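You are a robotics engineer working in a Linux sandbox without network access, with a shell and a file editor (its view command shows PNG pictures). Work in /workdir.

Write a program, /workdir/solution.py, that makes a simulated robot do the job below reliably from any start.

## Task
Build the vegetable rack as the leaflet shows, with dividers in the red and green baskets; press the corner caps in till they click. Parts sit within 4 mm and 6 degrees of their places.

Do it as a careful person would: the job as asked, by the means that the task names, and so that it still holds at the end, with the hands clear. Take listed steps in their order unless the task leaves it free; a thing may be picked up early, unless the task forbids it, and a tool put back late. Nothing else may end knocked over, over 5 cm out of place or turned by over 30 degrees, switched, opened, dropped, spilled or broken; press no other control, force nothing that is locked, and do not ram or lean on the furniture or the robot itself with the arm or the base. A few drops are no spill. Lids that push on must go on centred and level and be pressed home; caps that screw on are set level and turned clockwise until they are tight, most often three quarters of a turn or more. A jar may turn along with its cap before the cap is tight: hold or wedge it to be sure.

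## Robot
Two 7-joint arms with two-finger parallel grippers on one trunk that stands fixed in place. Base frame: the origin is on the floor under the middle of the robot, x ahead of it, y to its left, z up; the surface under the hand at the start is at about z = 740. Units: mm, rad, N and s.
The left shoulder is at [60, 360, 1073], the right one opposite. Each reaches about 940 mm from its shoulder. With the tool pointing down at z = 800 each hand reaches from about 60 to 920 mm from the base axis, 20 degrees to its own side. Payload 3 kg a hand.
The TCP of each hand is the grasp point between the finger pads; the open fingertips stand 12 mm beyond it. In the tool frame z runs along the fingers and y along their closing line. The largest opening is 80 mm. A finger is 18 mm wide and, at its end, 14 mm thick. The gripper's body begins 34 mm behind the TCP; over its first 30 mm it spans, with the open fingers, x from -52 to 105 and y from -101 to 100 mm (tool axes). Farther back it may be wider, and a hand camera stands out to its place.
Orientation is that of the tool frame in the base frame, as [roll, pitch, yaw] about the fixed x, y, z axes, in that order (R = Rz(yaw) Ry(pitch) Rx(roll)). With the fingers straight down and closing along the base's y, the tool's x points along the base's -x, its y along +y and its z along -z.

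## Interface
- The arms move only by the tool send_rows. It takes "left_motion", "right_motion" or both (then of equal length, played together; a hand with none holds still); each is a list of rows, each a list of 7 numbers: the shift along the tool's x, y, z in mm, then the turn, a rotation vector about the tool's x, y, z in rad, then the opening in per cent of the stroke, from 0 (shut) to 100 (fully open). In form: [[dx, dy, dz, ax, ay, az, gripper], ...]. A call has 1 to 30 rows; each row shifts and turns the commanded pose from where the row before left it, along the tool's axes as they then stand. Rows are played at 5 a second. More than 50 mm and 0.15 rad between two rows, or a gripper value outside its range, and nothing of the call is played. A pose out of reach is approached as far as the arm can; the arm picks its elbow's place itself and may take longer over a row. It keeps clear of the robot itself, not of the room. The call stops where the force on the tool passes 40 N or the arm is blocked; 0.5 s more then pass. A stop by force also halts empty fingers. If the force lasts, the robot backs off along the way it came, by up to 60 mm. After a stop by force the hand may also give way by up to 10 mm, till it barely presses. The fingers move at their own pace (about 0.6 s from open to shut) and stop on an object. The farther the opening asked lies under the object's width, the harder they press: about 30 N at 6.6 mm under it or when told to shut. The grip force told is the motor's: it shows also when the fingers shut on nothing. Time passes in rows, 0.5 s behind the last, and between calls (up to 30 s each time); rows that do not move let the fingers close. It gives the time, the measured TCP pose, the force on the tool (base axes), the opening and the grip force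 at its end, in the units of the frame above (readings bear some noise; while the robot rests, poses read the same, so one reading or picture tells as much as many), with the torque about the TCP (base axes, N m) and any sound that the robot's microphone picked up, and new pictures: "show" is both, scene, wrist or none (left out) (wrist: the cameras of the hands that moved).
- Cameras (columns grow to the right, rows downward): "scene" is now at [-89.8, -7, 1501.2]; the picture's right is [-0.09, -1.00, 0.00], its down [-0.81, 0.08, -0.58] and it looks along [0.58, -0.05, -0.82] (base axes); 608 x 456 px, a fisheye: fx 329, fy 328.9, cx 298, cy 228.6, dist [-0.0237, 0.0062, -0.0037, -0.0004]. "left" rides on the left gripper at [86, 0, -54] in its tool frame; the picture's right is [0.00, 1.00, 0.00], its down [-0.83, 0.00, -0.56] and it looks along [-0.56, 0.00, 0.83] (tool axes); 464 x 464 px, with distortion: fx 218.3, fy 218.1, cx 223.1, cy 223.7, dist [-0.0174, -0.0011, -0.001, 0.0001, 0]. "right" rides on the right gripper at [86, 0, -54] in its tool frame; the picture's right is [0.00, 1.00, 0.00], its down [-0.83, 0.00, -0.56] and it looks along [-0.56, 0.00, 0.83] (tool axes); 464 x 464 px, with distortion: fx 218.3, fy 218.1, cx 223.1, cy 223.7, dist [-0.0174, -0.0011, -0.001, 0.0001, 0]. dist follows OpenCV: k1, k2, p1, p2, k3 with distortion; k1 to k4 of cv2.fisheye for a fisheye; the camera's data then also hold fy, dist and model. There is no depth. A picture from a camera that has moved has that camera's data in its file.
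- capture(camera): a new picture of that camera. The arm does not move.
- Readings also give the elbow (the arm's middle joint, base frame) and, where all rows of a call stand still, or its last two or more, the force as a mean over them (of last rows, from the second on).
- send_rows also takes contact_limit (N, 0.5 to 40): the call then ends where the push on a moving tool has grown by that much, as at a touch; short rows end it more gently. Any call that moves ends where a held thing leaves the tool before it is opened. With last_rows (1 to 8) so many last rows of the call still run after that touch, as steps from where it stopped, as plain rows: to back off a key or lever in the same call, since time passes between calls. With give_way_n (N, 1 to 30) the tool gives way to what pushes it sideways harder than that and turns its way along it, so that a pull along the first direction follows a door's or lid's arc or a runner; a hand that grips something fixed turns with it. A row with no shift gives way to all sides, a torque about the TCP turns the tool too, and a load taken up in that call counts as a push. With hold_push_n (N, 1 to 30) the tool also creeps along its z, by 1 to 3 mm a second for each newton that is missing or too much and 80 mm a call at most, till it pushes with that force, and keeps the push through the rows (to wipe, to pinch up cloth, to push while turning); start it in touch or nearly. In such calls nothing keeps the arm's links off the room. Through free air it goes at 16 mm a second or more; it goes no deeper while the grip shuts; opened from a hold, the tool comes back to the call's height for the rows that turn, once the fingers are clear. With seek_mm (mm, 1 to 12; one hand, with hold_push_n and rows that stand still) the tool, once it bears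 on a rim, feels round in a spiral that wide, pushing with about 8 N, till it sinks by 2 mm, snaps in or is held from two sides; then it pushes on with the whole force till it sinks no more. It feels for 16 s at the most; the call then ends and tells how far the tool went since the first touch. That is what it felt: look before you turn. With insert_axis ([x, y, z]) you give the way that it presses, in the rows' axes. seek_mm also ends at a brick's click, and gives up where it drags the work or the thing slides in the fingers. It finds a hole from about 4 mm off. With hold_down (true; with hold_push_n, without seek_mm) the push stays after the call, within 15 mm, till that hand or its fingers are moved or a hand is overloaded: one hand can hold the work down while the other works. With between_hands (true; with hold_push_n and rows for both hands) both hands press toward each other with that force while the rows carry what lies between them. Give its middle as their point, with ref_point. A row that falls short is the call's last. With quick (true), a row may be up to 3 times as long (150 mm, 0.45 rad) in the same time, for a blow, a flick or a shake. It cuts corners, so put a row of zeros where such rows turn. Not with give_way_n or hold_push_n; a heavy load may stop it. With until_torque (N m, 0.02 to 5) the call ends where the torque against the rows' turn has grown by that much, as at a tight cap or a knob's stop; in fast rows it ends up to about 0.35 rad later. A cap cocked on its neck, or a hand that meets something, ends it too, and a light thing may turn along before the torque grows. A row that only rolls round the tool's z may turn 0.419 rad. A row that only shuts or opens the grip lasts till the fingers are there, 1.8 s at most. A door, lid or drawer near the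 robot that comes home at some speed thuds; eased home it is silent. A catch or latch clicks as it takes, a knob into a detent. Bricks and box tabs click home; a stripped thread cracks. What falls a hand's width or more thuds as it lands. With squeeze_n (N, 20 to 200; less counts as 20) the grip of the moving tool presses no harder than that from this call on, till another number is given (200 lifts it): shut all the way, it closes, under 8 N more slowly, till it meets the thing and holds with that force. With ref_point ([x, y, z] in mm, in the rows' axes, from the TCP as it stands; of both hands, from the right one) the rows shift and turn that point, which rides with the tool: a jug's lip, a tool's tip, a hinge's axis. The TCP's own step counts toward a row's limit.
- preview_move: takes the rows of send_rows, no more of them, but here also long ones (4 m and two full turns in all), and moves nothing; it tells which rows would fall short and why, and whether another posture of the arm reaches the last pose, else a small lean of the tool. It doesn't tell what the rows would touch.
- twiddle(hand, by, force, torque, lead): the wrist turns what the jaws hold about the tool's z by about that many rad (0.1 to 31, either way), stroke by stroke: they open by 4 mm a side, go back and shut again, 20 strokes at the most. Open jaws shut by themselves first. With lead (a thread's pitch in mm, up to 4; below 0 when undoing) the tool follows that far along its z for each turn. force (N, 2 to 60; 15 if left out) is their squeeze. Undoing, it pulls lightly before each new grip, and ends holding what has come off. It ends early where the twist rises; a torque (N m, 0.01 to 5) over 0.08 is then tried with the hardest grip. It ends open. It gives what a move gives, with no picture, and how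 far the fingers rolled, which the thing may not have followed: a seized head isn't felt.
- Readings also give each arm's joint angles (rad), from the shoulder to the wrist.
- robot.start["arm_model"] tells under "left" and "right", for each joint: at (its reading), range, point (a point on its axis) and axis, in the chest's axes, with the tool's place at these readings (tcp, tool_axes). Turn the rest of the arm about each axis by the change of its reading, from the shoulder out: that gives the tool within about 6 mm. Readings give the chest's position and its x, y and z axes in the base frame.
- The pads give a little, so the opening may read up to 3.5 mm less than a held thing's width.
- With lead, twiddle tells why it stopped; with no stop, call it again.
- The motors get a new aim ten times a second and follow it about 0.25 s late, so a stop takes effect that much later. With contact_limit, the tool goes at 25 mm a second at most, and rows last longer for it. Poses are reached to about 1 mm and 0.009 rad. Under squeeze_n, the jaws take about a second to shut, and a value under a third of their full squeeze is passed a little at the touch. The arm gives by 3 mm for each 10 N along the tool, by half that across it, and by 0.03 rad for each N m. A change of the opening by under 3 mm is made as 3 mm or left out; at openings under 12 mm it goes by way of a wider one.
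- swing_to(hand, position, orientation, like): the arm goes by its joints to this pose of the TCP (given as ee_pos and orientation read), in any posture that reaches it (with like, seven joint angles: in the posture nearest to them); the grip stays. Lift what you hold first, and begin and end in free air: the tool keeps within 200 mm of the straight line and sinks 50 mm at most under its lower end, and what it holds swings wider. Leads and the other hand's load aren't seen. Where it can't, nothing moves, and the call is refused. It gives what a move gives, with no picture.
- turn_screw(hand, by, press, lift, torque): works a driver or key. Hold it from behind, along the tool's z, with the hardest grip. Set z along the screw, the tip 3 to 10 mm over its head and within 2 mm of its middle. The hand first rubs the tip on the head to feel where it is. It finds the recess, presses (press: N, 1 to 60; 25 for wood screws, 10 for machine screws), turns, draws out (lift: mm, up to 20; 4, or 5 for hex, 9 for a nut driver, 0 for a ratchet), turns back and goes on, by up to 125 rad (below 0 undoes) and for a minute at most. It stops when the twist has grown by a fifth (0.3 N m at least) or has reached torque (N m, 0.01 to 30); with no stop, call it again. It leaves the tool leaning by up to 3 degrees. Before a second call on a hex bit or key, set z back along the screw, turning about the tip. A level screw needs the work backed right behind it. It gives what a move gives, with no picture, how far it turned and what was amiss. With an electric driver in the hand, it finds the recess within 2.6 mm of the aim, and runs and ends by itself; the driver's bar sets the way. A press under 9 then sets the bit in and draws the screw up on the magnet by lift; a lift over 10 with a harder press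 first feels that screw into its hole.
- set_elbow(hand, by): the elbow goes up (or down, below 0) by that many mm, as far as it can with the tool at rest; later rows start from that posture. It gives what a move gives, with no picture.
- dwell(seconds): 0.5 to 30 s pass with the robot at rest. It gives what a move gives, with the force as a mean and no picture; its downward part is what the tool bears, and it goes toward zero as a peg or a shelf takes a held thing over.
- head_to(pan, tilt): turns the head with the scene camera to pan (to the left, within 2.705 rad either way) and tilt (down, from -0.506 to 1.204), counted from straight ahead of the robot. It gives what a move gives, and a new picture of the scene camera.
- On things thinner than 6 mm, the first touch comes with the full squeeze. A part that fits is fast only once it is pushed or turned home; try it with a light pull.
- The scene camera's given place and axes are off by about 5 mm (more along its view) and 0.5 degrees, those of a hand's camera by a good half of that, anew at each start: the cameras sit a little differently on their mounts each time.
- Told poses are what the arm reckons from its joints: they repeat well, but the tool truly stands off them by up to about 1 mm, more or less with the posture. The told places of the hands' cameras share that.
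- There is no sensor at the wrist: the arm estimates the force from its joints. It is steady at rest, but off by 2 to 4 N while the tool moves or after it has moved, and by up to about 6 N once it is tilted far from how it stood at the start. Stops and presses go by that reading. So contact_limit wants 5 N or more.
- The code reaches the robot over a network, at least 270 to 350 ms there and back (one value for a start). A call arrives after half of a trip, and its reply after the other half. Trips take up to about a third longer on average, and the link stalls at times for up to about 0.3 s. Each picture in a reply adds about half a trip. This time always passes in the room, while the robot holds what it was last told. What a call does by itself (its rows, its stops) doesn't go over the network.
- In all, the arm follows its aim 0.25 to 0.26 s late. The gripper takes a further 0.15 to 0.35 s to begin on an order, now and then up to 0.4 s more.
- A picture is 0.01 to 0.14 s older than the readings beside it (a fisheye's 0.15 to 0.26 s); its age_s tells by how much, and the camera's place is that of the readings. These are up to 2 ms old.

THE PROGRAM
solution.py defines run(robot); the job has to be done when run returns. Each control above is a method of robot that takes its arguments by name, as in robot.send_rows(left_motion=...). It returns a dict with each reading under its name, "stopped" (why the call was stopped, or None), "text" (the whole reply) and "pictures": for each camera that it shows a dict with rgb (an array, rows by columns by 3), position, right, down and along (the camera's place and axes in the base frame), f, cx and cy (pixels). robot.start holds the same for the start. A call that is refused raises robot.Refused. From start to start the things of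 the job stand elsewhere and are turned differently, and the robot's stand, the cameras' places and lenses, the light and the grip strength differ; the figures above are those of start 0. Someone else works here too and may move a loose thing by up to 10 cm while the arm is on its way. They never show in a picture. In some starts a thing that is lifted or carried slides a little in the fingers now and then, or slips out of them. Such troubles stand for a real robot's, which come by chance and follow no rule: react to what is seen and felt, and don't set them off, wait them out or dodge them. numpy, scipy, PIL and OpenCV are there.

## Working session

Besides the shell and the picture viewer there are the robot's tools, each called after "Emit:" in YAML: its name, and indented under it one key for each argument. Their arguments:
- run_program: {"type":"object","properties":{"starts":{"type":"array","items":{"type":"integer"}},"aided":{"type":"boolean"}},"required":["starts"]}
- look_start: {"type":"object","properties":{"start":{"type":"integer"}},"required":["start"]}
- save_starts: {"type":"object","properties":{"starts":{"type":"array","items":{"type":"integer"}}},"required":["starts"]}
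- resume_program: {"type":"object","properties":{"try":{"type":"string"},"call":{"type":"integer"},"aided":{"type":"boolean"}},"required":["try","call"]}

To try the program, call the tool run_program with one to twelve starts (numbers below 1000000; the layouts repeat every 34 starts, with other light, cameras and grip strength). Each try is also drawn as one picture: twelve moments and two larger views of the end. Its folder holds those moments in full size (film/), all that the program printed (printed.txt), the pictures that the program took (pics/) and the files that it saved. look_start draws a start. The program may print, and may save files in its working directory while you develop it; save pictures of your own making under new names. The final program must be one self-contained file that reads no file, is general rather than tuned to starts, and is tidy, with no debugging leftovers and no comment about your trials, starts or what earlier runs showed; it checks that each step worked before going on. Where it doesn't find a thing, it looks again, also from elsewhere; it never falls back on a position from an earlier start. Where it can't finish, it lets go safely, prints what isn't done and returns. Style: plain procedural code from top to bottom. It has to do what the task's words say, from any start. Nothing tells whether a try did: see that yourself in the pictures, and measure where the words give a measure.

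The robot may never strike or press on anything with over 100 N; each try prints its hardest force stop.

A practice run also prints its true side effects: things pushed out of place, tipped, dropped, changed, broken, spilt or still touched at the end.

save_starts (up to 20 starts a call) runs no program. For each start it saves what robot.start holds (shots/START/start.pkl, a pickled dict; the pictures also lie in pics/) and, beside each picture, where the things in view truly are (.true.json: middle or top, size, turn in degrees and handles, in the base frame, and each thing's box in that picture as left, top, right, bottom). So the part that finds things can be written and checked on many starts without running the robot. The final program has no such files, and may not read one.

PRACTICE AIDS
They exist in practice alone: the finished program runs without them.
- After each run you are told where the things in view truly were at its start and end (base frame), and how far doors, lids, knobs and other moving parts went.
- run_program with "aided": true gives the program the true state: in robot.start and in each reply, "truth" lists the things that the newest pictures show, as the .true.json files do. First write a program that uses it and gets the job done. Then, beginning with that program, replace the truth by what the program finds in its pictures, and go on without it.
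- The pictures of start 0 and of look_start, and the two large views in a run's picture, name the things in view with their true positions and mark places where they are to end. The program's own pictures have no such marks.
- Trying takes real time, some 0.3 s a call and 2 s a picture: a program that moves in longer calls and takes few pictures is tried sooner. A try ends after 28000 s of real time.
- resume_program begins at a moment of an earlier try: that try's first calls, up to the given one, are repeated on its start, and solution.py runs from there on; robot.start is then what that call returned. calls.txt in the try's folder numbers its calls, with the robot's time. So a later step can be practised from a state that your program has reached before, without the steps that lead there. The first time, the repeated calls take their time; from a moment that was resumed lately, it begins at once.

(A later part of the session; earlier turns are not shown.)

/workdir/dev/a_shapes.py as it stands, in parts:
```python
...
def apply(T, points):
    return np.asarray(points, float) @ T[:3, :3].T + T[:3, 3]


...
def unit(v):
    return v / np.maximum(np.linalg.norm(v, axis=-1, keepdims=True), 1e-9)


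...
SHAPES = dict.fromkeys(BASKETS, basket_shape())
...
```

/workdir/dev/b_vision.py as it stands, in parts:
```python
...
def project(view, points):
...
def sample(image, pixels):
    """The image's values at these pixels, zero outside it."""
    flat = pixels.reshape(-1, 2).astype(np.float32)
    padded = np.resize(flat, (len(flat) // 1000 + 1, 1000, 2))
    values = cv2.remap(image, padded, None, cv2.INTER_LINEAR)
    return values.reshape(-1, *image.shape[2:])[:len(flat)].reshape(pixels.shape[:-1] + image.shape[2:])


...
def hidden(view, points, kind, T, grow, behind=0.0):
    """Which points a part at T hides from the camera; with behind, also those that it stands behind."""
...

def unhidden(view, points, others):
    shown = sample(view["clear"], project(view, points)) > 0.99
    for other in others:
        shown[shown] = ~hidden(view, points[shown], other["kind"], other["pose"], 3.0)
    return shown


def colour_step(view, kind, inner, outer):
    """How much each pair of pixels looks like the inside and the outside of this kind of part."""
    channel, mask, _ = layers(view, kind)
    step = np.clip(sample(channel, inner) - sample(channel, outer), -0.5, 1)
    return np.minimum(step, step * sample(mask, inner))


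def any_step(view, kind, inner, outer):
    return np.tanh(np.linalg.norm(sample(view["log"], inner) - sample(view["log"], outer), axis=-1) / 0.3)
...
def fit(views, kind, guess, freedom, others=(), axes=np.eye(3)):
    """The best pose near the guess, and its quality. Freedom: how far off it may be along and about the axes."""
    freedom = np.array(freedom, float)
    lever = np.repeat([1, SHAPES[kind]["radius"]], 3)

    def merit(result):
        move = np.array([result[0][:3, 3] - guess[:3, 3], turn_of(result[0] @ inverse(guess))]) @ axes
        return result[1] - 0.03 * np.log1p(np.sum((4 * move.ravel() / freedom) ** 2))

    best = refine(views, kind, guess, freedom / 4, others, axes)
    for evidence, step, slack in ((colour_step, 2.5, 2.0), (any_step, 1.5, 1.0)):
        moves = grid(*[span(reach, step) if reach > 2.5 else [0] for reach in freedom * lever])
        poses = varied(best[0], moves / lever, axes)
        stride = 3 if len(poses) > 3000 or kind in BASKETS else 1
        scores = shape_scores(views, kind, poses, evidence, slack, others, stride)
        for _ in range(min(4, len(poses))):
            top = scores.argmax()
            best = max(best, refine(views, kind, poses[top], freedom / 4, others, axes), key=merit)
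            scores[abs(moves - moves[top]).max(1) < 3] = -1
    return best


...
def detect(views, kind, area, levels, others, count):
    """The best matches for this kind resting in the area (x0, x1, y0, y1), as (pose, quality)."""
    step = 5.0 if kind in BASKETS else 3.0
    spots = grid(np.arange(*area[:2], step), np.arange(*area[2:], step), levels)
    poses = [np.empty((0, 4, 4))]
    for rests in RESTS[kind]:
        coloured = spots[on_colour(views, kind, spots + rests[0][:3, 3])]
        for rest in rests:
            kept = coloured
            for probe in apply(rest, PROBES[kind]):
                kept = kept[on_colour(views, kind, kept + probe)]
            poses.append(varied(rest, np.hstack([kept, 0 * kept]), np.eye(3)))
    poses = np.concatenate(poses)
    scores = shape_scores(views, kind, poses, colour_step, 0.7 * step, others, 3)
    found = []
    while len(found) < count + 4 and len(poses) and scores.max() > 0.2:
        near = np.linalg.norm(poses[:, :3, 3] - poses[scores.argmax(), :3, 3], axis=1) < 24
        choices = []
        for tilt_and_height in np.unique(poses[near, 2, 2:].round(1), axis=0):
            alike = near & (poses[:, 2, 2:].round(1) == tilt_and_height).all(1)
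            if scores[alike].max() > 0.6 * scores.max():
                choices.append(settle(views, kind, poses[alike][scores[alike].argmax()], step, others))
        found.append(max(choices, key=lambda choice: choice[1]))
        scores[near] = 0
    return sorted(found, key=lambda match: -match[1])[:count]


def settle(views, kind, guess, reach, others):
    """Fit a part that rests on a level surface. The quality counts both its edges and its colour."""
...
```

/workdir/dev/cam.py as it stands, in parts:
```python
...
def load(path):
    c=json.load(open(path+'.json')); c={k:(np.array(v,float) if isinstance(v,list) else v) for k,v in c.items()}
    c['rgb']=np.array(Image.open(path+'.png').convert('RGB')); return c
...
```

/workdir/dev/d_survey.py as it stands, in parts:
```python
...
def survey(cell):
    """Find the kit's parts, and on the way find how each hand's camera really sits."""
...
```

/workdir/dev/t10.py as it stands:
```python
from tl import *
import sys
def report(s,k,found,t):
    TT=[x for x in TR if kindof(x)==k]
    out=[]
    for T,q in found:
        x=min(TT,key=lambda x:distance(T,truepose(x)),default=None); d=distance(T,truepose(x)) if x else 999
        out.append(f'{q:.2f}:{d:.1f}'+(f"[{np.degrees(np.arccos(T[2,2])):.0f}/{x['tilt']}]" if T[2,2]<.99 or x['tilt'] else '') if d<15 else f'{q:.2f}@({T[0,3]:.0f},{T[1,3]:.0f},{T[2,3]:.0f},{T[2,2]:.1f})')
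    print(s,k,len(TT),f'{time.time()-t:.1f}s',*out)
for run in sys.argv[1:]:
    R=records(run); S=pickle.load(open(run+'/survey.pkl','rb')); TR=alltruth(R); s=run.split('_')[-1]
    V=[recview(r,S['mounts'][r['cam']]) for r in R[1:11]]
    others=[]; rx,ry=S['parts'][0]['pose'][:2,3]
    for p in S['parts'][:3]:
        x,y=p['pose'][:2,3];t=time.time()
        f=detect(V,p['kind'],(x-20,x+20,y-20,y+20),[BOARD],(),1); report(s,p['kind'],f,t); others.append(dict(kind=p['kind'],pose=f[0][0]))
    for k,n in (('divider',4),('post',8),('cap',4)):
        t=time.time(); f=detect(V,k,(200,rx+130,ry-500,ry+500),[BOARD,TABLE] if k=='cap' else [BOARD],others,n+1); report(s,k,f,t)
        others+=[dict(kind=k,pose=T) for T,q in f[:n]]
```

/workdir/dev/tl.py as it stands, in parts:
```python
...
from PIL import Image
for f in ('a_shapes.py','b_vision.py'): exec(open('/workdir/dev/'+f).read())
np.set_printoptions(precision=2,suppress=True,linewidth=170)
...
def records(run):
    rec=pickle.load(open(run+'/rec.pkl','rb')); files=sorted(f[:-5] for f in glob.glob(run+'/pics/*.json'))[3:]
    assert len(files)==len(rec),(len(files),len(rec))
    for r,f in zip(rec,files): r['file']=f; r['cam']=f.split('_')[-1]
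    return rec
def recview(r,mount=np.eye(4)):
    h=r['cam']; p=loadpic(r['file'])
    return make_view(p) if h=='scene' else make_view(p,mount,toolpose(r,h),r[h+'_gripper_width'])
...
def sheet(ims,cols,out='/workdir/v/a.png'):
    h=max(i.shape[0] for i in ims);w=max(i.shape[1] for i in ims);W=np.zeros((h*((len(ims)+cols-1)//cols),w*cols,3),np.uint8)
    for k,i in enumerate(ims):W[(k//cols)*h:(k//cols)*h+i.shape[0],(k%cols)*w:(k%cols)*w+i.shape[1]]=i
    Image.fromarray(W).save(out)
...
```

```bash
cd /workdir/dev; python3 - <<'E'
s=open('b_vision.py').read()
a=s.index('def unhidden('); b=s.index('def colour_step')
s=s[:a]+'''def unhidden(view, points, others):
    """Which points lie in the picture and are hidden neither by the hand nor by the other parts."""
    shown = sample(view["clear"], project(view, points)) > 0.99
    if len(others) and shown.any():
        eye = view["camera"][:3, 3]
        middles = np.array([other["pose"][:3, 3] for other in others]) - eye
        radii = np.array([SHAPES[other["kind"]]["radius"] for other in others]) + 3
        close = (middles ** 2).sum(1)[:, None] - (middles @ unit(points - eye).T) ** 2 < radii[:, None] ** 2
        for n in np.flatnonzero((close & shown).any(1)):
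            test = close[n] & shown
            shown[test] = ~hidden(view, points[test], others[n]["kind"], others[n]["pose"], 3.0)
    return shown


'''+s[b:]
s=s.replace('''    lever = np.repeat([1, SHAPES[kind]["radius"]], 3)

    def merit''','''    lever = np.repeat([1, SHAPES[kind]["radius"]], 3)
    cloud = apply(guess, SHAPES[kind]["cloud"][::5])
    views = sorted(views, key=lambda view: -unhidden(view, cloud, others).sum())[:4]

    def merit''')
s=s.replace('''        choices = []
        for tilt_and_height in np.unique(poses[near, 2, 2:].round(1), axis=0):
            alike = near & (poses[:, 2, 2:].round(1) == tilt_and_height).all(1)
            if scores[alike].max() > 0.6 * scores.max():
                choices.append(settle(views, kind, poses[alike][scores[alike].argmax()], step, others))
        found.append(max(choices, key=lambda choice: choice[1]))
''','''        ranked = np.flatnonzero(near)[np.argsort(-scores[near])]
        rivals = ranked[np.sort(np.unique(poses[ranked, 2, 2:].round(1), axis=0, return_index=True)[1])[:3]]
        choices = [settle(views, kind, poses[n], step, others) for n in rivals if scores[n] > 0.7 * scores.max()]
        found.append(max(choices, key=lambda choice: choice[1]))
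''')
s=s.replace("while len(found) < count + 4 and len(poses) and scores.max() > 0.2:","while len(poses) and scores.max() > 0.2 and len(found) < count + 2:")
open('b_vision.py','w').write(s)
E
timeout 400 python3 -m cProfile -s cumtime t10.py ../runs/009_start20 | head -32 | cut -c1-200; cat > t7.py <<'E'
from tl import *
run='../runs/009_start20';R=records(run); S=pickle.load(open(run+'/survey.pkl','rb'))
ims=[]
for r in R[1:11]:
    v=recview(r,S['mounts'][r['cam']])
    px=project(v,np.array([[278,-400,765.]]))
    if sample(v['clear'],px)[0]>.5:
        im=v['rgb'].clip(0,255).astype(np.uint8); cv2.circle(im,tuple(px[0].astype(int)),12,(255,0,255)); ims.append(im)
sheet(ims,3)
E
python3 t7.py
```

```text
start20 red 0 1.9s 0.87@(570,20,810,1.0)
start20 yellow 1 2.4s 0.76:0.5
start20 green 1 1.9s 0.78:1.4
start20 divider 4 4.4s 0.97:1.0 0.97:0.9 0.96:1.1 0.96:0.9 0.47@(426,-5,780,1.0)
start20 post 8 3.4s 0.88:0.8 0.87:1.0 0.86:1.1 0.86:0.9 0.85:1.0 0.85:1.0 0.84:0.6 0.83:0.7 0.41@(698,402,763,0.0)
start20 cap 2 17.0s 0.83@(549,-142,764,1.0) 0.83@(350,-344,764,1.0) 0.78:0.7 0.77:3.3[62/62] 0.65@(274,-420,753,-0.0)
         5731703 function calls (5713587 primitive calls) in 31.560 seconds

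   Ordered by: cumulative time

   ncalls  tottime  percall  cumtime  percall filename:lineno(function)
    548/1    0.011    0.000   31.561   31.561 {built-in method builtins.exec}
        1    0.001    0.001   31.561   31.561 t10.py:1(<module>)
        6    0.040    0.007   30.946    5.158 <string>:276(detect)
      141    0.717    0.005   19.932    0.141 <string>:140(shape_scores)
       45    0.001    0.000   10.811    0.240 <string>:301(settle)
       45    0.010    0.000   10.626    0.236 <string>:207(fit)
    10490    1.039    0.000    9.430    0.001 <string>:115(unhidden)
      405    0.213    0.001    8.770    0.022 <string>:187(refine)
    10040    5.312    0.001    8.263    0.001 <string>:89(contours)
     8100    1.111    0.000    8.200    0.001 <string>:154(edge_offsets)
    24820    2.520    0.000    7.762    0.000 <string>:104(hidden)
    33210    4.029    0.000    6.838    0.000 <string>:33(project)
   178848    6.346    0.000    6.346    0.000 {method 'reduce' of 'numpy.ufunc' objects}
    55610    0.196    0.000    2.364    0.000 <string>:51(sample)
    26164    0.015    0.000    2.347    0.000 {method 'max' of 'numpy.ndarray' objects}
    26164    0.008    0.000    2.332    0.000 _methods.py:41(_amax)
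    24820    0.012    0.000    2.331    0.000 {method 'min' of 'numpy.ndarray' objects}
    24820    0.006    0.000    2.319    0.000 _methods.py:45(_amin)
     1067    0.076    0.000    1.905    0.002 <string>:265(on_colour)
    32694    0.254    0.000    1.512    0.000 _linalg.py:2623(norm)
    83330    1.484    0.000    1.500    0.000 <string>:55(apply)
```

View /workdir/v/a.png

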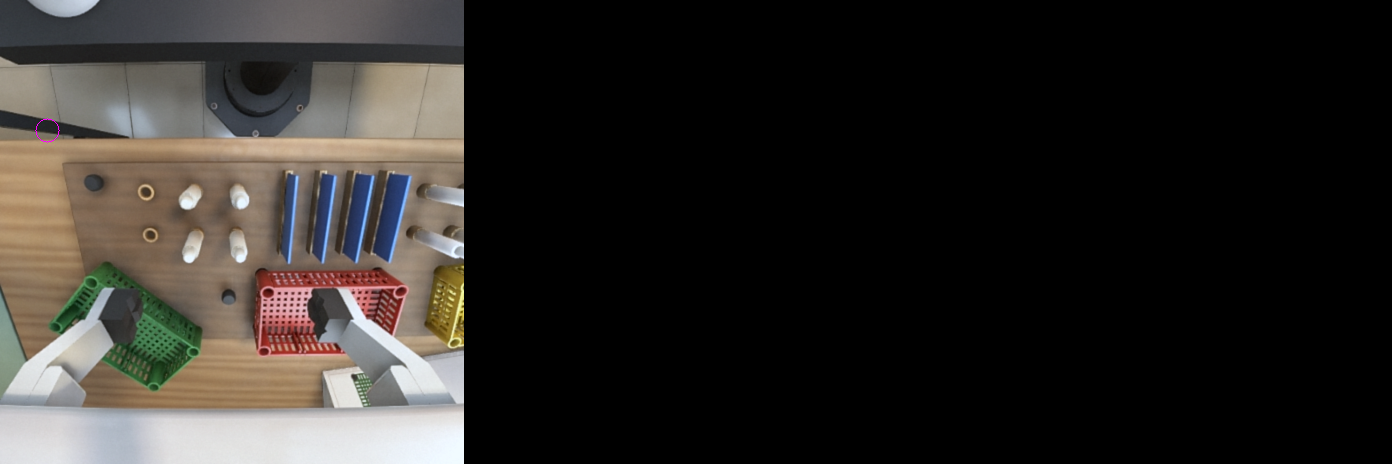

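```bash
cd /workdir/dev && cat mk.sh && cat a_shapes.py
```

```text
#!/bin/bash
cd /workdir/dev; cat "$@" > ../solution.py; python3 -m py_compile ../solution.py && echo built
"""Build the vegetable rack: dividers, posts, baskets and caps in the leaflet's order.

Poses are 4x4 matrices in the base frame (mm, rad). Every part is found by matching a
model of its edges to the pictures, and looked at again before it is gripped, while it
is held over its place, and after it has been let go.
"""
import itertools
import re

import cv2
import numpy as np
from scipy.ndimage import maximum_filter1d
from scipy.optimize import least_squares
from scipy.spatial.transform import Rotation

# ---------------------------------------------------------------- the kit's measures

TABLE = 740.0
BOARD = 752.0
HOLDER_TOP = 772.0
RING_TOP = 770.0
RED_RIM = 810.0
RACK_TOP = 1047.0
BASKET_HEIGHT = 50.0
BASKET_FLOOR = 46.0
WALL = (111.2, 66.2)
SOCKETS = [(sx * 103.0, sy * 58.0) for sx in (-1, 1) for sy in (-1, 1)]
SLOTS = (-36.3, 36.3)
POST_BODY = 60.0
DIVIDER_HALF = (63.5, 2.0, 28.0)
POST_PROFILE = [(0, -48), (5, -48), (7.4, -44), (7.4, -30), (11, -30),
                (11, 30), (7.4, 30), (7.4, 44), (5, 48), (0, 48)]
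CAP_PROFILE = [(0, -12), (4.8, -12), (7, -8.5), (7, 0), (12.5, 0), (12.5, 10), (9.7, 15), (0, 15)]
BASKETS = ("red", "yellow", "green")

X, Y, Z = np.eye(3)


# ---------------------------------------------------------------- poses

def pose(position=(0, 0, 0), turn=(0, 0, 0)):
    T = np.eye(4)
    T[:3, :3] = Rotation.from_rotvec(np.array(turn, float)).as_matrix()
    T[:3, 3] = position
    return T


def inverse(T):
    out = np.eye(4)
    out[:3, :3] = T[:3, :3].T
    out[:3, 3] = -T[:3, 3] @ T[:3, :3]
    return out


def apply(T, points):
    return np.asarray(points, float) @ T[:3, :3].T + T[:3, 3]


def shifted(T, by):
    return pose(by) @ T


def turn_of(T):
    return Rotation.from_matrix(T[:3, :3]).as_rotvec()


def unit(v):
    return v / np.maximum(np.linalg.norm(v, axis=-1, keepdims=True), 1e-9)


def distance(A, B):
    return np.linalg.norm(A[:3, 3] - B[:3, 3])


def heading(T):
    return np.arctan2(T[1, 0], T[0, 0])


def grid(*axes):
    return np.array(list(itertools.product(*axes)), float)


def span(reach, step):
    count = int(round(reach / step))
    return np.arange(-count, count + 1) * step


def box(x0, x1, y0, y1, z0, z1):
    return np.sort(np.array([[x0, y0, z0], [x1, y1, z1]], float), axis=0)


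def box_points(corners, step):
    """Points on the faces of a box."""
    points = grid(*[np.linspace(a, b, int((b - a) / step) + 2) for a, b in corners.T])
    return points[np.isclose(points[:, None], corners).any(axis=(1, 2))]


# ---------------------------------------------------------------- shapes
# An edge sample is (point, normal of one face, normal of the other, is it on the outline).
# It shows where just one of its faces looks at the camera; a crease always shows.

def crease(point, face, outward):
    return point, face + 0.01 * outward, -face + 0.01 * outward, False


def lathe_edges(profile, centre=(0, 0, 0), facets=32, step=6.0):
    profile = np.array(profile, float)
    runs = np.diff(profile, axis=0)
    slopes = unit(runs[:, ::-1] * [1, -1])
    edges = []
    for angle in np.arange(facets) * 2 * np.pi / facets:
        out, left, right = [np.array([np.cos(angle + d), np.sin(angle + d), 0])
                            for d in (0, np.pi / facets, -np.pi / facets)]
        for k, (run, (nr, nz)) in enumerate(zip(runs, slopes)):
            count = int(np.ceil(abs(run[1]) / step))
            for r, z in profile[k] + run * (np.arange(count)[:, None] + 0.5) / max(count, 1):
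                edges.append((centre + r * out + z * Z, nr * left + nz * Z, nr * right + nz * Z, True))
            if k and runs[k - 1, 0] * run[1] > runs[k - 1, 1] * run[0]:
                (r, z), (pr, pz) = profile[k], slopes[k - 1]
                edges.append((centre + r * out + z * Z, pr * out + pz * Z, nr * out + nz * Z, True))
    return edges


def circle_creases(radius, centre, inward=False, count=24):
    outs = [np.array([np.cos(a), np.sin(a), 0]) for a in np.arange(count) * 2 * np.pi / count]
    return [crease(centre + radius * out, Z, -out if inward else out) for out in outs]


def make_shape(edges, boxes, cloud):
    points, first, second, outline = (np.array(column) for column in zip(*edges))
    return dict(points=points, first=first, second=second, outline=outline, boxes=np.array(boxes),
                cloud=np.unique(np.round(cloud), axis=0), radius=np.linalg.norm(points, axis=1).max())


def lathe_shape(profile, creases=()):
    boxes = [box(-0.7 * r0, 0.7 * r0, -0.7 * r0, 0.7 * r0, z0, z1)
             for (r0, z0), (r1, z1) in zip(profile, profile[1:]) if r0 == r1]
    cloud = [edge[0] for edge in lathe_edges(profile, facets=12, step=8.0)]
    return make_shape(lathe_edges(profile) + list(creases), boxes, cloud)


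def divider_shape():
    half = np.array(DIVIDER_HALF)
    edges = []
    for along, a, b in ((0, 1, 2), (2, 0, 1), (1, 2, 0)):
        stations = span(half[along] - 4, 5.0) if along != 1 else span(0.8, 0.4)
        for sa, sb, s in grid((-1, 1), (-1, 1), stations):
            na, nb = sa * np.eye(3)[a], sb * np.eye(3)[b]
            point = s * np.eye(3)[along] + (half[a] - 0.1) * na + (half[b] - 0.1) * nb
            edges.append((point, na, nb, True))
            if along == 1:
                edges += [crease(point, na, nb)] * 2
    solid = np.array([-half, half])
    return make_shape(edges, [solid * [0.99, 0.8, 0.98]], box_points(solid, 8.0))


def basket_shape():
    """The origin is in the middle of the rim, x runs along the long walls."""
    low = -BASKET_HEIGHT
    edges, boxes = [], [box(-110, 110, -65, 65, low + 0.5, -BASKET_FLOOR - 0.5)]
    for x, y in SOCKETS:
        centre = np.array([x, y, 0])
        tube = lathe_edges([(0, low), (12, low), (12, 0), (0, 0)], centre, step=12.0)
        edges += [edge for edge in tube if ((edge[0] - centre)[:2] * np.sign([x, y])).max() > 9]
        edges += circle_creases(8.9, centre, inward=True) + circle_creases(11.9, centre)
        boxes.append(box(x - 8.4, x + 8.4, y - 8.4, y + 8.4, low + 0.5, -1))
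    for s in (-1, 1):
        for out, along, middle, reach in ((s * X, Y, WALL[0], 42), (s * Y, X, WALL[1], 84)):
            for station in span(reach, 7.0):
                top = middle * out + station * along
                edges += [(top + 1.7 * out, Z, out, True), (top + 1.7 * out + low * Z, -Z, out, True),
                          crease(top + 1.7 * out, Z, out), crease(top - 1.7 * out, Z, -out)]
            ends = [(middle + d) * out + d * (reach + 6) * along for d in (-1, 1)]
            boxes.append(np.sort([ends[0] + (low + 0.5) * Z, ends[1] - Z], axis=0))
    for i, j in grid(range(-7, 8), range(-3, 4)):
        for side in (X, -X, Y, -Y):
            edges.append((np.array([12 * i, 12.57 * j, -BASKET_FLOOR]) + side * [2.9, 3.1, 0], Z, -side, False))
    cloud = [box_points(solid, 9.0) for solid in boxes] + [[edge[0] for edge in edges if not edge[3]]]
    return make_shape(edges, boxes, np.vstack(cloud))


SHAPES = dict.fromkeys(BASKETS, basket_shape())
SHAPES["post"] = lathe_shape(POST_PROFILE, circle_creases(11, 30 * Z))
SHAPES["cap"] = lathe_shape(CAP_PROFILE, circle_creases(9.7, 15 * Z, count=40))
SHAPES["divider"] = divider_shape()


def finger_boxes(width):
    gap = width / 2
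    tiers = ((9, 0, 14, -8, 12), (10, 8, 22, -20, -8), (11, 13, 29, -34, -20))
    return [box(-half, half, s * (gap + inner), s * (gap + outer), z0, z1)
            for half, inner, outer, z0, z1 in tiers for s in (-1, 1)]


HOLDERS = dict(post=box(-11, 11, -11, 11, -48, -31), divider=box(-67, 67, -6, 6, -28, -8))
HAND_BOXES = [box(-18, 18, -101, 101, -100, -34), box(-24, 24, -101, 101, -100, -44),
              box(-53, 70, -18, 18, -95, -62), box(-53, -24, -18, 18, -90, -44),
              box(68, 106, -18, 18, -85, -46), box(-45, 45, -45, 45, -290, -80),
              box(-75, 45, -75, 75, -155, -105)]
```

```bash
cd /workdir/dev && cat b_vision.py
```

```text
# ---------------------------------------------------------------- pictures

# Weights on log red, green and blue that set a kind off from its surroundings,
# and the step in that sum which counts as a clear outline.
CONTRAST = dict(red=((1, -1, 0), 0.3), yellow=((0, 1, -1), 0.25), green=((-1, 1, 0), 0.25),
                divider=((-1, 0, 1), 0.4), post=((-0.5, 0, 1), 0.22), cap=((-1, 0, 0.7), 0.26))


def make_view(picture, mount=np.eye(4), tool=None, width=0.0):
    """A picture with its camera's pose; for a hand's camera, also which pixels the hand hides."""
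    camera = np.eye(4)
    axes = np.column_stack([picture["right"], picture["down"], picture["along"]])
    camera[:3, :3] = Rotation.from_matrix(axes).as_matrix()
    camera[:3, 3] = picture["position"]
    rgb = picture["rgb"].astype(np.float32)
    if tool is not None:
        hand_grey = np.median(rgb[-35:-8, 100:-100], axis=(0, 1)) + 10
        rgb *= np.clip(hand_grey.mean() / hand_grey, 0.87, 1.15)
    view = dict(rgb=rgb, log=np.log(rgb + 10), camera=camera @ mount, tool=tool, layers={},
                f=np.array([picture["f"], picture["fy"]]), centre=np.array([picture["cx"], picture["cy"]]),
                dist=np.array(picture["dist"], float), fisheye=picture["model"] == "fisheye")
    clear = np.zeros(rgb.shape[:2], np.uint8)
    clear[3:-3, 3:-3] = 1
    if tool is not None:
        for solid in finger_boxes(width):
            corners = project(view, apply(tool, grid(*solid.T)))
            cv2.fillConvexPoly(clear, cv2.convexHull(np.round(corners).astype(np.int32)), 0)
        clear[int(project(view, apply(tool, [17, 0, -34]))[1]):] = 0
    view["clear"] = cv2.erode(clear, np.ones((5, 5), np.uint8)).astype(np.float32)
    return view


def project(view, points):
    x, y, z = np.moveaxis(apply(inverse(view["camera"]), points), -1, 0)
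    k = view["dist"]
    if view["fisheye"]:
        r = np.hypot(x, y) + 1e-9
        angle = np.arctan2(r, z)
        scale = angle * np.polyval([k[3], k[2], k[1], k[0], 1], angle ** 2) / r
        u, v = x * scale, y * scale
    else:
        z = np.maximum(z, 0.4 * np.hypot(x, y) + 1e-6)
        x, y = x / z, y / z
        r2 = x * x + y * y
        scale = np.polyval([k[4], k[1], k[0], 1], r2)
        u = x * scale + 2 * k[2] * x * y + k[3] * (r2 + 2 * x * x)
        v = y * scale + 2 * k[3] * x * y + k[2] * (r2 + 2 * y * y)
    return np.stack([u, v], axis=-1) * view["f"] + view["centre"]


def sample(image, pixels):
    """The image's values at these pixels, zero outside it."""
    flat = pixels.reshape(-1, 2).astype(np.float32)
    padded = np.resize(flat, (len(flat) // 1000 + 1, 1000, 2))
    values = cv2.remap(image, padded, None, cv2.INTER_LINEAR)
    return values.reshape(-1, *image.shape[2:])[:len(flat)].reshape(pixels.shape[:-1] + image.shape[2:])


def layers(view, kind):
    """For one kind: its contrast channel, the pixels that have its colour, and those that may be its body."""
    if kind not in view["layers"]:
        smooth = cv2.GaussianBlur(view["rgb"], (0, 0), 0.7)
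        hue, sat, value = np.moveaxis(cv2.cvtColor(smooth / 255, cv2.COLOR_RGB2HSV), -1, 0)
        wood = (hue > 16) & (hue < 42) & (sat > 0.2) & (value > 0.15)
        wood_hue, wood_value = (np.median(hue[wood]), np.median(value[wood])) if wood.sum() > 500 else (30, 0.5)
        red, green, blue = np.moveaxis(np.log(smooth + 10), -1, 0)
        grey = (abs(green - (red + blue) / 2) < 0.13) & (abs(red - blue) < 0.28)
        mask = dict(red=((hue < 13) | (hue > 340)) & (sat > 0.3),
                    yellow=(hue > wood_hue + 7) & (hue < 75) & (sat > 0.3),
                    green=(hue > 85) & (hue < 160) & (sat > 0.27),
                    divider=(hue > 195) & (hue < 255) & (sat > 0.2),
                    post=grey & (value > 0.6 * wood_value),
                    cap=grey & (value < 1.1 * wood_value) | (value < 0.45 * wood_value) & (sat < 0.6))[kind]
        weights, step = CONTRAST[kind]
        channel, mask = view["log"] @ np.float32(weights) / step, mask.astype(np.float32)
        body = mask
        if kind in BASKETS:
            body = cv2.morphologyEx(mask, cv2.MORPH_CLOSE, np.ones((7, 7)))
        elif kind != "divider":
            size = int(40 * view["f"][0] / max(view["camera"][2, 3] - RED_RIM, 60))
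            blurred = cv2.GaussianBlur(channel, (0, 0), size / 25)
            body = mask * (cv2.morphologyEx(blurred, cv2.MORPH_TOPHAT, np.ones((size, size))) > 0.55)
        view["layers"][kind] = channel, mask, body
    return view["layers"][kind]


# ---------------------------------------------------------------- matching shapes to pictures

def contours(view, kind, poses, chosen):
    """Of the chosen edge samples, those that show at each pose: pose number, sample, point, normal."""
    shape = SHAPES[kind]
    points, first, second = shape["points"][chosen], shape["first"][chosen], shape["second"][chosen]
    eyes = np.einsum("kji,kj->ki", poses[:, :3, :3], view["camera"][:3, 3] - poses[:, :3, 3])
    a = (points * first).sum(1) - eyes @ first.T
    b = (points * second).sum(1) - eyes @ second.T
    k, i = np.nonzero(a * b < 0)
    normals = unit(first[i] * abs(b[k, i])[:, None] + second[i] * abs(a[k, i])[:, None])
    turns, origins = poses[k, :3, :3], poses[k, :3, 3]
    points, normals = np.einsum("kij,kj->ki", turns, points[i]) + origins, np.einsum("kij,kj->ki", turns, normals)
    bare = (kind not in HOLDERS) | (origins[:, 2] < HOLDER_TOP) | (points[:, 2] > HOLDER_TOP)
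    return k[bare], chosen[i[bare]], points[bare], normals[bare]


def hidden(view, points, kind, T, grow, behind=0.0):
    """Which points a part at T hides from the camera; with behind, also those that it stands behind."""
    local = inverse(T)
    start = apply(local, points)[:, None]
    way = apply(local, view["camera"][:3, 3]) - start + 1e-9
    boxes = SHAPES[kind]["boxes"]
    a, b = (boxes[:, 0] - grow - start) / way, (boxes[:, 1] + grow - start) / way
    enter, leave = np.minimum(a, b).max(-1), np.maximum(a, b).min(-1)
    return ((enter < leave) & (leave > -behind) & (enter < 1)).any(1)


def unhidden(view, points, others):
    """Which points lie in the picture and are hidden neither by the hand nor by the other parts."""
    shown = sample(view["clear"], project(view, points)) > 0.99
    if len(others) and shown.any():
        eye = view["camera"][:3, 3]
        middles = np.array([other["pose"][:3, 3] for other in others]) - eye
        radii = np.array([SHAPES[other["kind"]]["radius"] for other in others]) + 3
        close = (middles ** 2).sum(1)[:, None] - (middles @ unit(points - eye).T) ** 2 < radii[:, None] ** 2
        for n in np.flatnonzero((close & shown).any(1)):
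            test = close[n] & shown
            shown[test] = ~hidden(view, points[test], others[n]["kind"], others[n]["pose"], 3.0)
    return shown


def colour_step(view, kind, inner, outer):
    """How much each pair of pixels looks like the inside and the outside of this kind of part."""
    channel, mask, _ = layers(view, kind)
    step = np.clip(sample(channel, inner) - sample(channel, outer), -0.5, 1)
    return np.minimum(step, step * sample(mask, inner))


def any_step(view, kind, inner, outer):
    return np.tanh(np.linalg.norm(sample(view["log"], inner) - sample(view["log"], outer), axis=-1) / 0.3)


def shape_scores(views, kind, poses, evidence, slack, others=(), stride=1):
    """For each pose, the share of its edges that the views bear out to within slack (mm)."""
    chosen = np.flatnonzero(SHAPES[kind]["outline"] | (evidence is any_step))[::stride]
    total, seen, drawn = np.zeros((3, len(poses)))
    for view, first in itertools.product(views, range(0, len(poses), 1500)):
        k, _, points, normals = contours(view, kind, poses[first:first + 1500], chosen)
        inner, outer = project(view, points - slack * normals), project(view, points + slack * normals)
        shown = unhidden(view, points, others) & (sample(view["clear"], outer) > 0.5)
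        total += np.bincount(k + first, shown * evidence(view, kind, inner, outer), len(poses))
        seen += np.bincount(k + first, shown, len(poses))
        drawn += np.bincount(k + first, None, len(poses))
    return total / np.maximum(seen, 0.3 * drawn / len(views) + 1)


def edge_offsets(view, kind, T, window, others):
    """The shape's visible edge samples, how many pixels off the picture's edges lie, and their clarity."""
    shape = SHAPES[kind]
    _, i, points, normals = contours(view, kind, T[None], np.arange(len(shape["points"])))
    shown = unhidden(view, points, others) & ~hidden(view, points + 0.3 * normals, kind, T, 0.0)
    shown &= ~(shape["outline"][i] & hidden(view, points + normals, kind, T, 0.0, 1.0))
    i, points, normals = i[shown], points[shown], normals[shown]
    gain = np.minimum(view["f"][0] / np.linalg.norm(points - view["camera"][:3, 3], axis=1), 1.5)
    steps = span(window + 0.75, 0.25)
    pixels = project(view, points[:, None] + normals[:, None] * (steps / gain[:, None])[..., None])
    colour, channel = sample(view["rgb"], pixels), sample(layers(view, kind)[0], pixels)
    strength = np.linalg.norm(colour[:, 6:] - colour[:, :-6], axis=2) / (colour.mean((1, 2))[:, None] + 40)
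    reversed_outline = shape["outline"][i, None] & (channel[:, 6:] - channel[:, :-6] > 0.1)
    strength[reversed_outline] *= 0.3
    steps = steps[3:-3]
    peak = np.zeros_like(strength)
    peak[:, 1:-1] = strength[:, 1:-1] * (strength[:, 1:-1] >= np.maximum(strength[:, 2:], strength[:, :-2]))
    best = (peak * np.exp(-0.5 * (steps / window) ** 2)).argmax(1)
    near = np.maximum(strength - 0.7 * peak[np.arange(len(best)), best][:, None], 0) \
        * (abs(steps - steps[best][:, None]) <= 1)
    offsets = (near * steps).sum(1) / (near.sum(1) + 1e-9)
    clarity = np.clip(peak[np.arange(len(best)), best] / 0.08 - 0.6, 0, 1)
    return points, normals * gain[:, None], gain * shape["outline"][i], offsets, clarity


def varied(T, moves, axes):
    """T shifted along and turned about the given axes by each of the moves."""
    poses = np.tile(T, (len(moves), 1, 1))
    poses[:, :3, :3] = Rotation.from_rotvec(moves[:, 3:] @ axes.T).as_matrix() @ T[:3, :3]
    poses[:, :3, 3] += moves[:, :3] @ axes.T
    return poses


def refine(views, kind, T, freedom, others, axes):
    """Fit the pose to the pictures' edges. Returns it and the share of edge samples that agree.

    A seventh unknown lets the whole outline swell a little, as blur and glare make it do.
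    """
    stiffness, gone = np.append(freedom, 0.3) ** -2.0, np.zeros(7)
    for window in (3, 2.5, 2, 1.5, 1.5):
        points, normals, swell, offsets, clarity = (
            np.concatenate(column) for column in zip(*[edge_offsets(v, kind, T, window, others) for v in views]))
        rows = np.column_stack([normals @ axes, np.cross(points - T[:3, 3], normals) @ axes, swell])
        step = np.zeros(7)
        for scale in (window, window / 2, window / 3):
            weights = clarity / (1 + ((offsets - rows @ step) / scale) ** 2) ** 2 / (0.5 + window / 2) ** 2
            step = np.linalg.solve((rows.T * weights) @ rows + np.diag(stiffness),
                                   (rows.T * weights) @ offsets - gone * stiffness)
        T = varied(T, step[None, :6], axes)[0]
        gone[:6] += step[:6]
    return T, (clarity * np.exp(-((offsets - rows @ step) / 1.2) ** 2)).sum() / max(len(offsets), 40)


def fit(views, kind, guess, freedom, others=(), axes=np.eye(3)):
    """The best pose near the guess, and its quality. Freedom: how far off it may be along and about the axes."""
    freedom = np.array(freedom, float)
    lever = np.repeat([1, SHAPES[kind]["radius"]], 3)
    cloud = apply(guess, SHAPES[kind]["cloud"][::5])
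    views = sorted(views, key=lambda view: -unhidden(view, cloud, others).sum())[:4]

    def merit(result):
        move = np.array([result[0][:3, 3] - guess[:3, 3], turn_of(result[0] @ inverse(guess))]) @ axes
        return result[1] - 0.03 * np.log1p(np.sum((4 * move.ravel() / freedom) ** 2))

    best = refine(views, kind, guess, freedom / 4, others, axes)
    for evidence, step, slack in ((colour_step, 2.5, 2.0), (any_step, 1.5, 1.0)):
        moves = grid(*[span(reach, step) if reach > 2.5 else [0] for reach in freedom * lever])
        poses = varied(best[0], moves / lever, axes)
        stride = 3 if len(poses) > 3000 or kind in BASKETS else 1
        scores = shape_scores(views, kind, poses, evidence, slack, others, stride)
        for _ in range(min(4, len(poses))):
            top = scores.argmax()
            best = max(best, refine(views, kind, poses[top], freedom / 4, others, axes), key=merit)
            scores[abs(moves - moves[top]).max(1) < 3] = -1
    return best


def calibrate(views, fits):
    """From one basket's apparent pose in several views: the camera's true mount, and the basket's pose."""
    corners = grid((-100, 100), (-60, 60), (-BASKET_HEIGHT, 0))
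    level = pose([*fits[0][:2, 3], RED_RIM], heading(fits[0]) * Z)
    doubt = np.array([3, 3, 3, 0.006, 0.006, 0.006, 10, 10, 0.1, 0.0003, 0.0003, 0.1])

    def misfit(change):
        mount, basket = pose(*change[:6].reshape(2, 3)), level @ pose(*change[6:].reshape(2, 3))
        errors = [project(dict(view, camera=view["camera"] @ mount), apply(basket, corners))
                  - project(view, apply(T, corners)) for view, T in zip(views, fits)]
        return np.append(errors, change / doubt)

    change = least_squares(misfit, np.zeros(12), x_scale=doubt).x
    return pose(*change[:6].reshape(2, 3)), level @ pose(*change[6:].reshape(2, 3))


# ---------------------------------------------------------------- finding parts

def turned_round(T, period, step):
    return [pose(turn=yaw * Z) @ T for yaw in np.arange(0, period - 1e-6, step)]


# The ways in which each kind can rest on a level surface, and points well inside its body.
RESTS = dict.fromkeys(BASKETS, [turned_round(pose(BASKET_HEIGHT * Z), np.pi, np.pi / 60)])
RESTS["red"] = [turned_round(pose((RED_RIM - BOARD) * Z), np.pi, np.pi / 60)]
RESTS["post"] = [[pose(48 * Z)], turned_round(pose(11 * Z, np.pi / 2 * Y), np.pi, np.pi / 30)]
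RESTS["divider"] = [turned_round(pose(28 * Z), np.pi, np.pi / 60),
                    turned_round(pose(2 * Z, np.pi / 2 * X), np.pi, np.pi / 60)]
RESTS["cap"] = [[pose(12 * Z)], turned_round(pose(11 * Z, 1.08 * Y), 2 * np.pi, np.pi / 8),
                turned_round(pose(12.5 * Z, np.pi / 2 * Y), 2 * np.pi, np.pi / 8), [pose(15 * Z, np.pi * Y)]]
PROBES = dict.fromkeys(BASKETS, grid((-90, 90), (-45, 45), [-25]))
PROBES.update(post=grid([0], [0], (-20, 36)), divider=grid((-50, 50), [0], [15]), cap=grid([0], [0], [9]))


def on_colour(views, kind, points):
    """Which points have the kind's colour in at least half of the views that take them in."""
    votes, seen = np.zeros((2, len(points)))
    for view in views:
        pixels = project(view, points)
        shown = sample(view["clear"], pixels) > 0.99
        seen += shown
        votes += shown * (sample(layers(view, kind)[2], pixels) > 0.5)
    return (votes > 0) & (votes >= 0.4 * seen)


def detect(views, kind, area, levels, others, count):
    """The best matches for this kind resting in the area (x0, x1, y0, y1), as (pose, quality)."""
    step = 5.0 if kind in BASKETS else 3.0
    spots = grid(np.arange(*area[:2], step), np.arange(*area[2:], step), levels)
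    poses = [np.empty((0, 4, 4))]
    for rests in RESTS[kind]:
        coloured = spots[on_colour(views, kind, spots + rests[0][:3, 3])]
        for rest in rests:
            kept = coloured
            for probe in apply(rest, PROBES[kind]):
                kept = kept[on_colour(views, kind, kept + probe)]
            poses.append(varied(rest, np.hstack([kept, 0 * kept]), np.eye(3)))
    poses = np.concatenate(poses)
    scores = shape_scores(views, kind, poses, colour_step, 0.7 * step, others, 3)
    found = []
    while len(poses) and scores.max() > 0.2 and len(found) < count + 2:
        near = np.linalg.norm(poses[:, :3, 3] - poses[scores.argmax(), :3, 3], axis=1) < 24
        ranked = np.flatnonzero(near)[np.argsort(-scores[near])]
        rivals = ranked[np.sort(np.unique(poses[ranked, 2, 2:].round(1), axis=0, return_index=True)[1])[:3]]
        choices = [settle(views, kind, poses[n], step, others) for n in rivals if scores[n] > 0.7 * scores.max()]
        found.append(max(choices, key=lambda choice: choice[1]))
        scores[near] = 0
    return sorted(found, key=lambda match: -match[1])[:count]


def settle(views, kind, guess, reach, others):
    """Fit a part that rests on a level surface. The quality counts both its edges and its colour."""
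    spins = kind in ("post", "cap") and abs(guess[2, 2]) > 0.99
    turn = 1e-3 if spins else min(reach, 6) / SHAPES[kind]["radius"]
    T, agreement = fit(views, kind, guess, [reach, reach, 1.5, 0.01, 0.01, turn], others)
    return T, (agreement + shape_scores(views, kind, T[None], colour_step, 2.0, others)[0]) / 2
```

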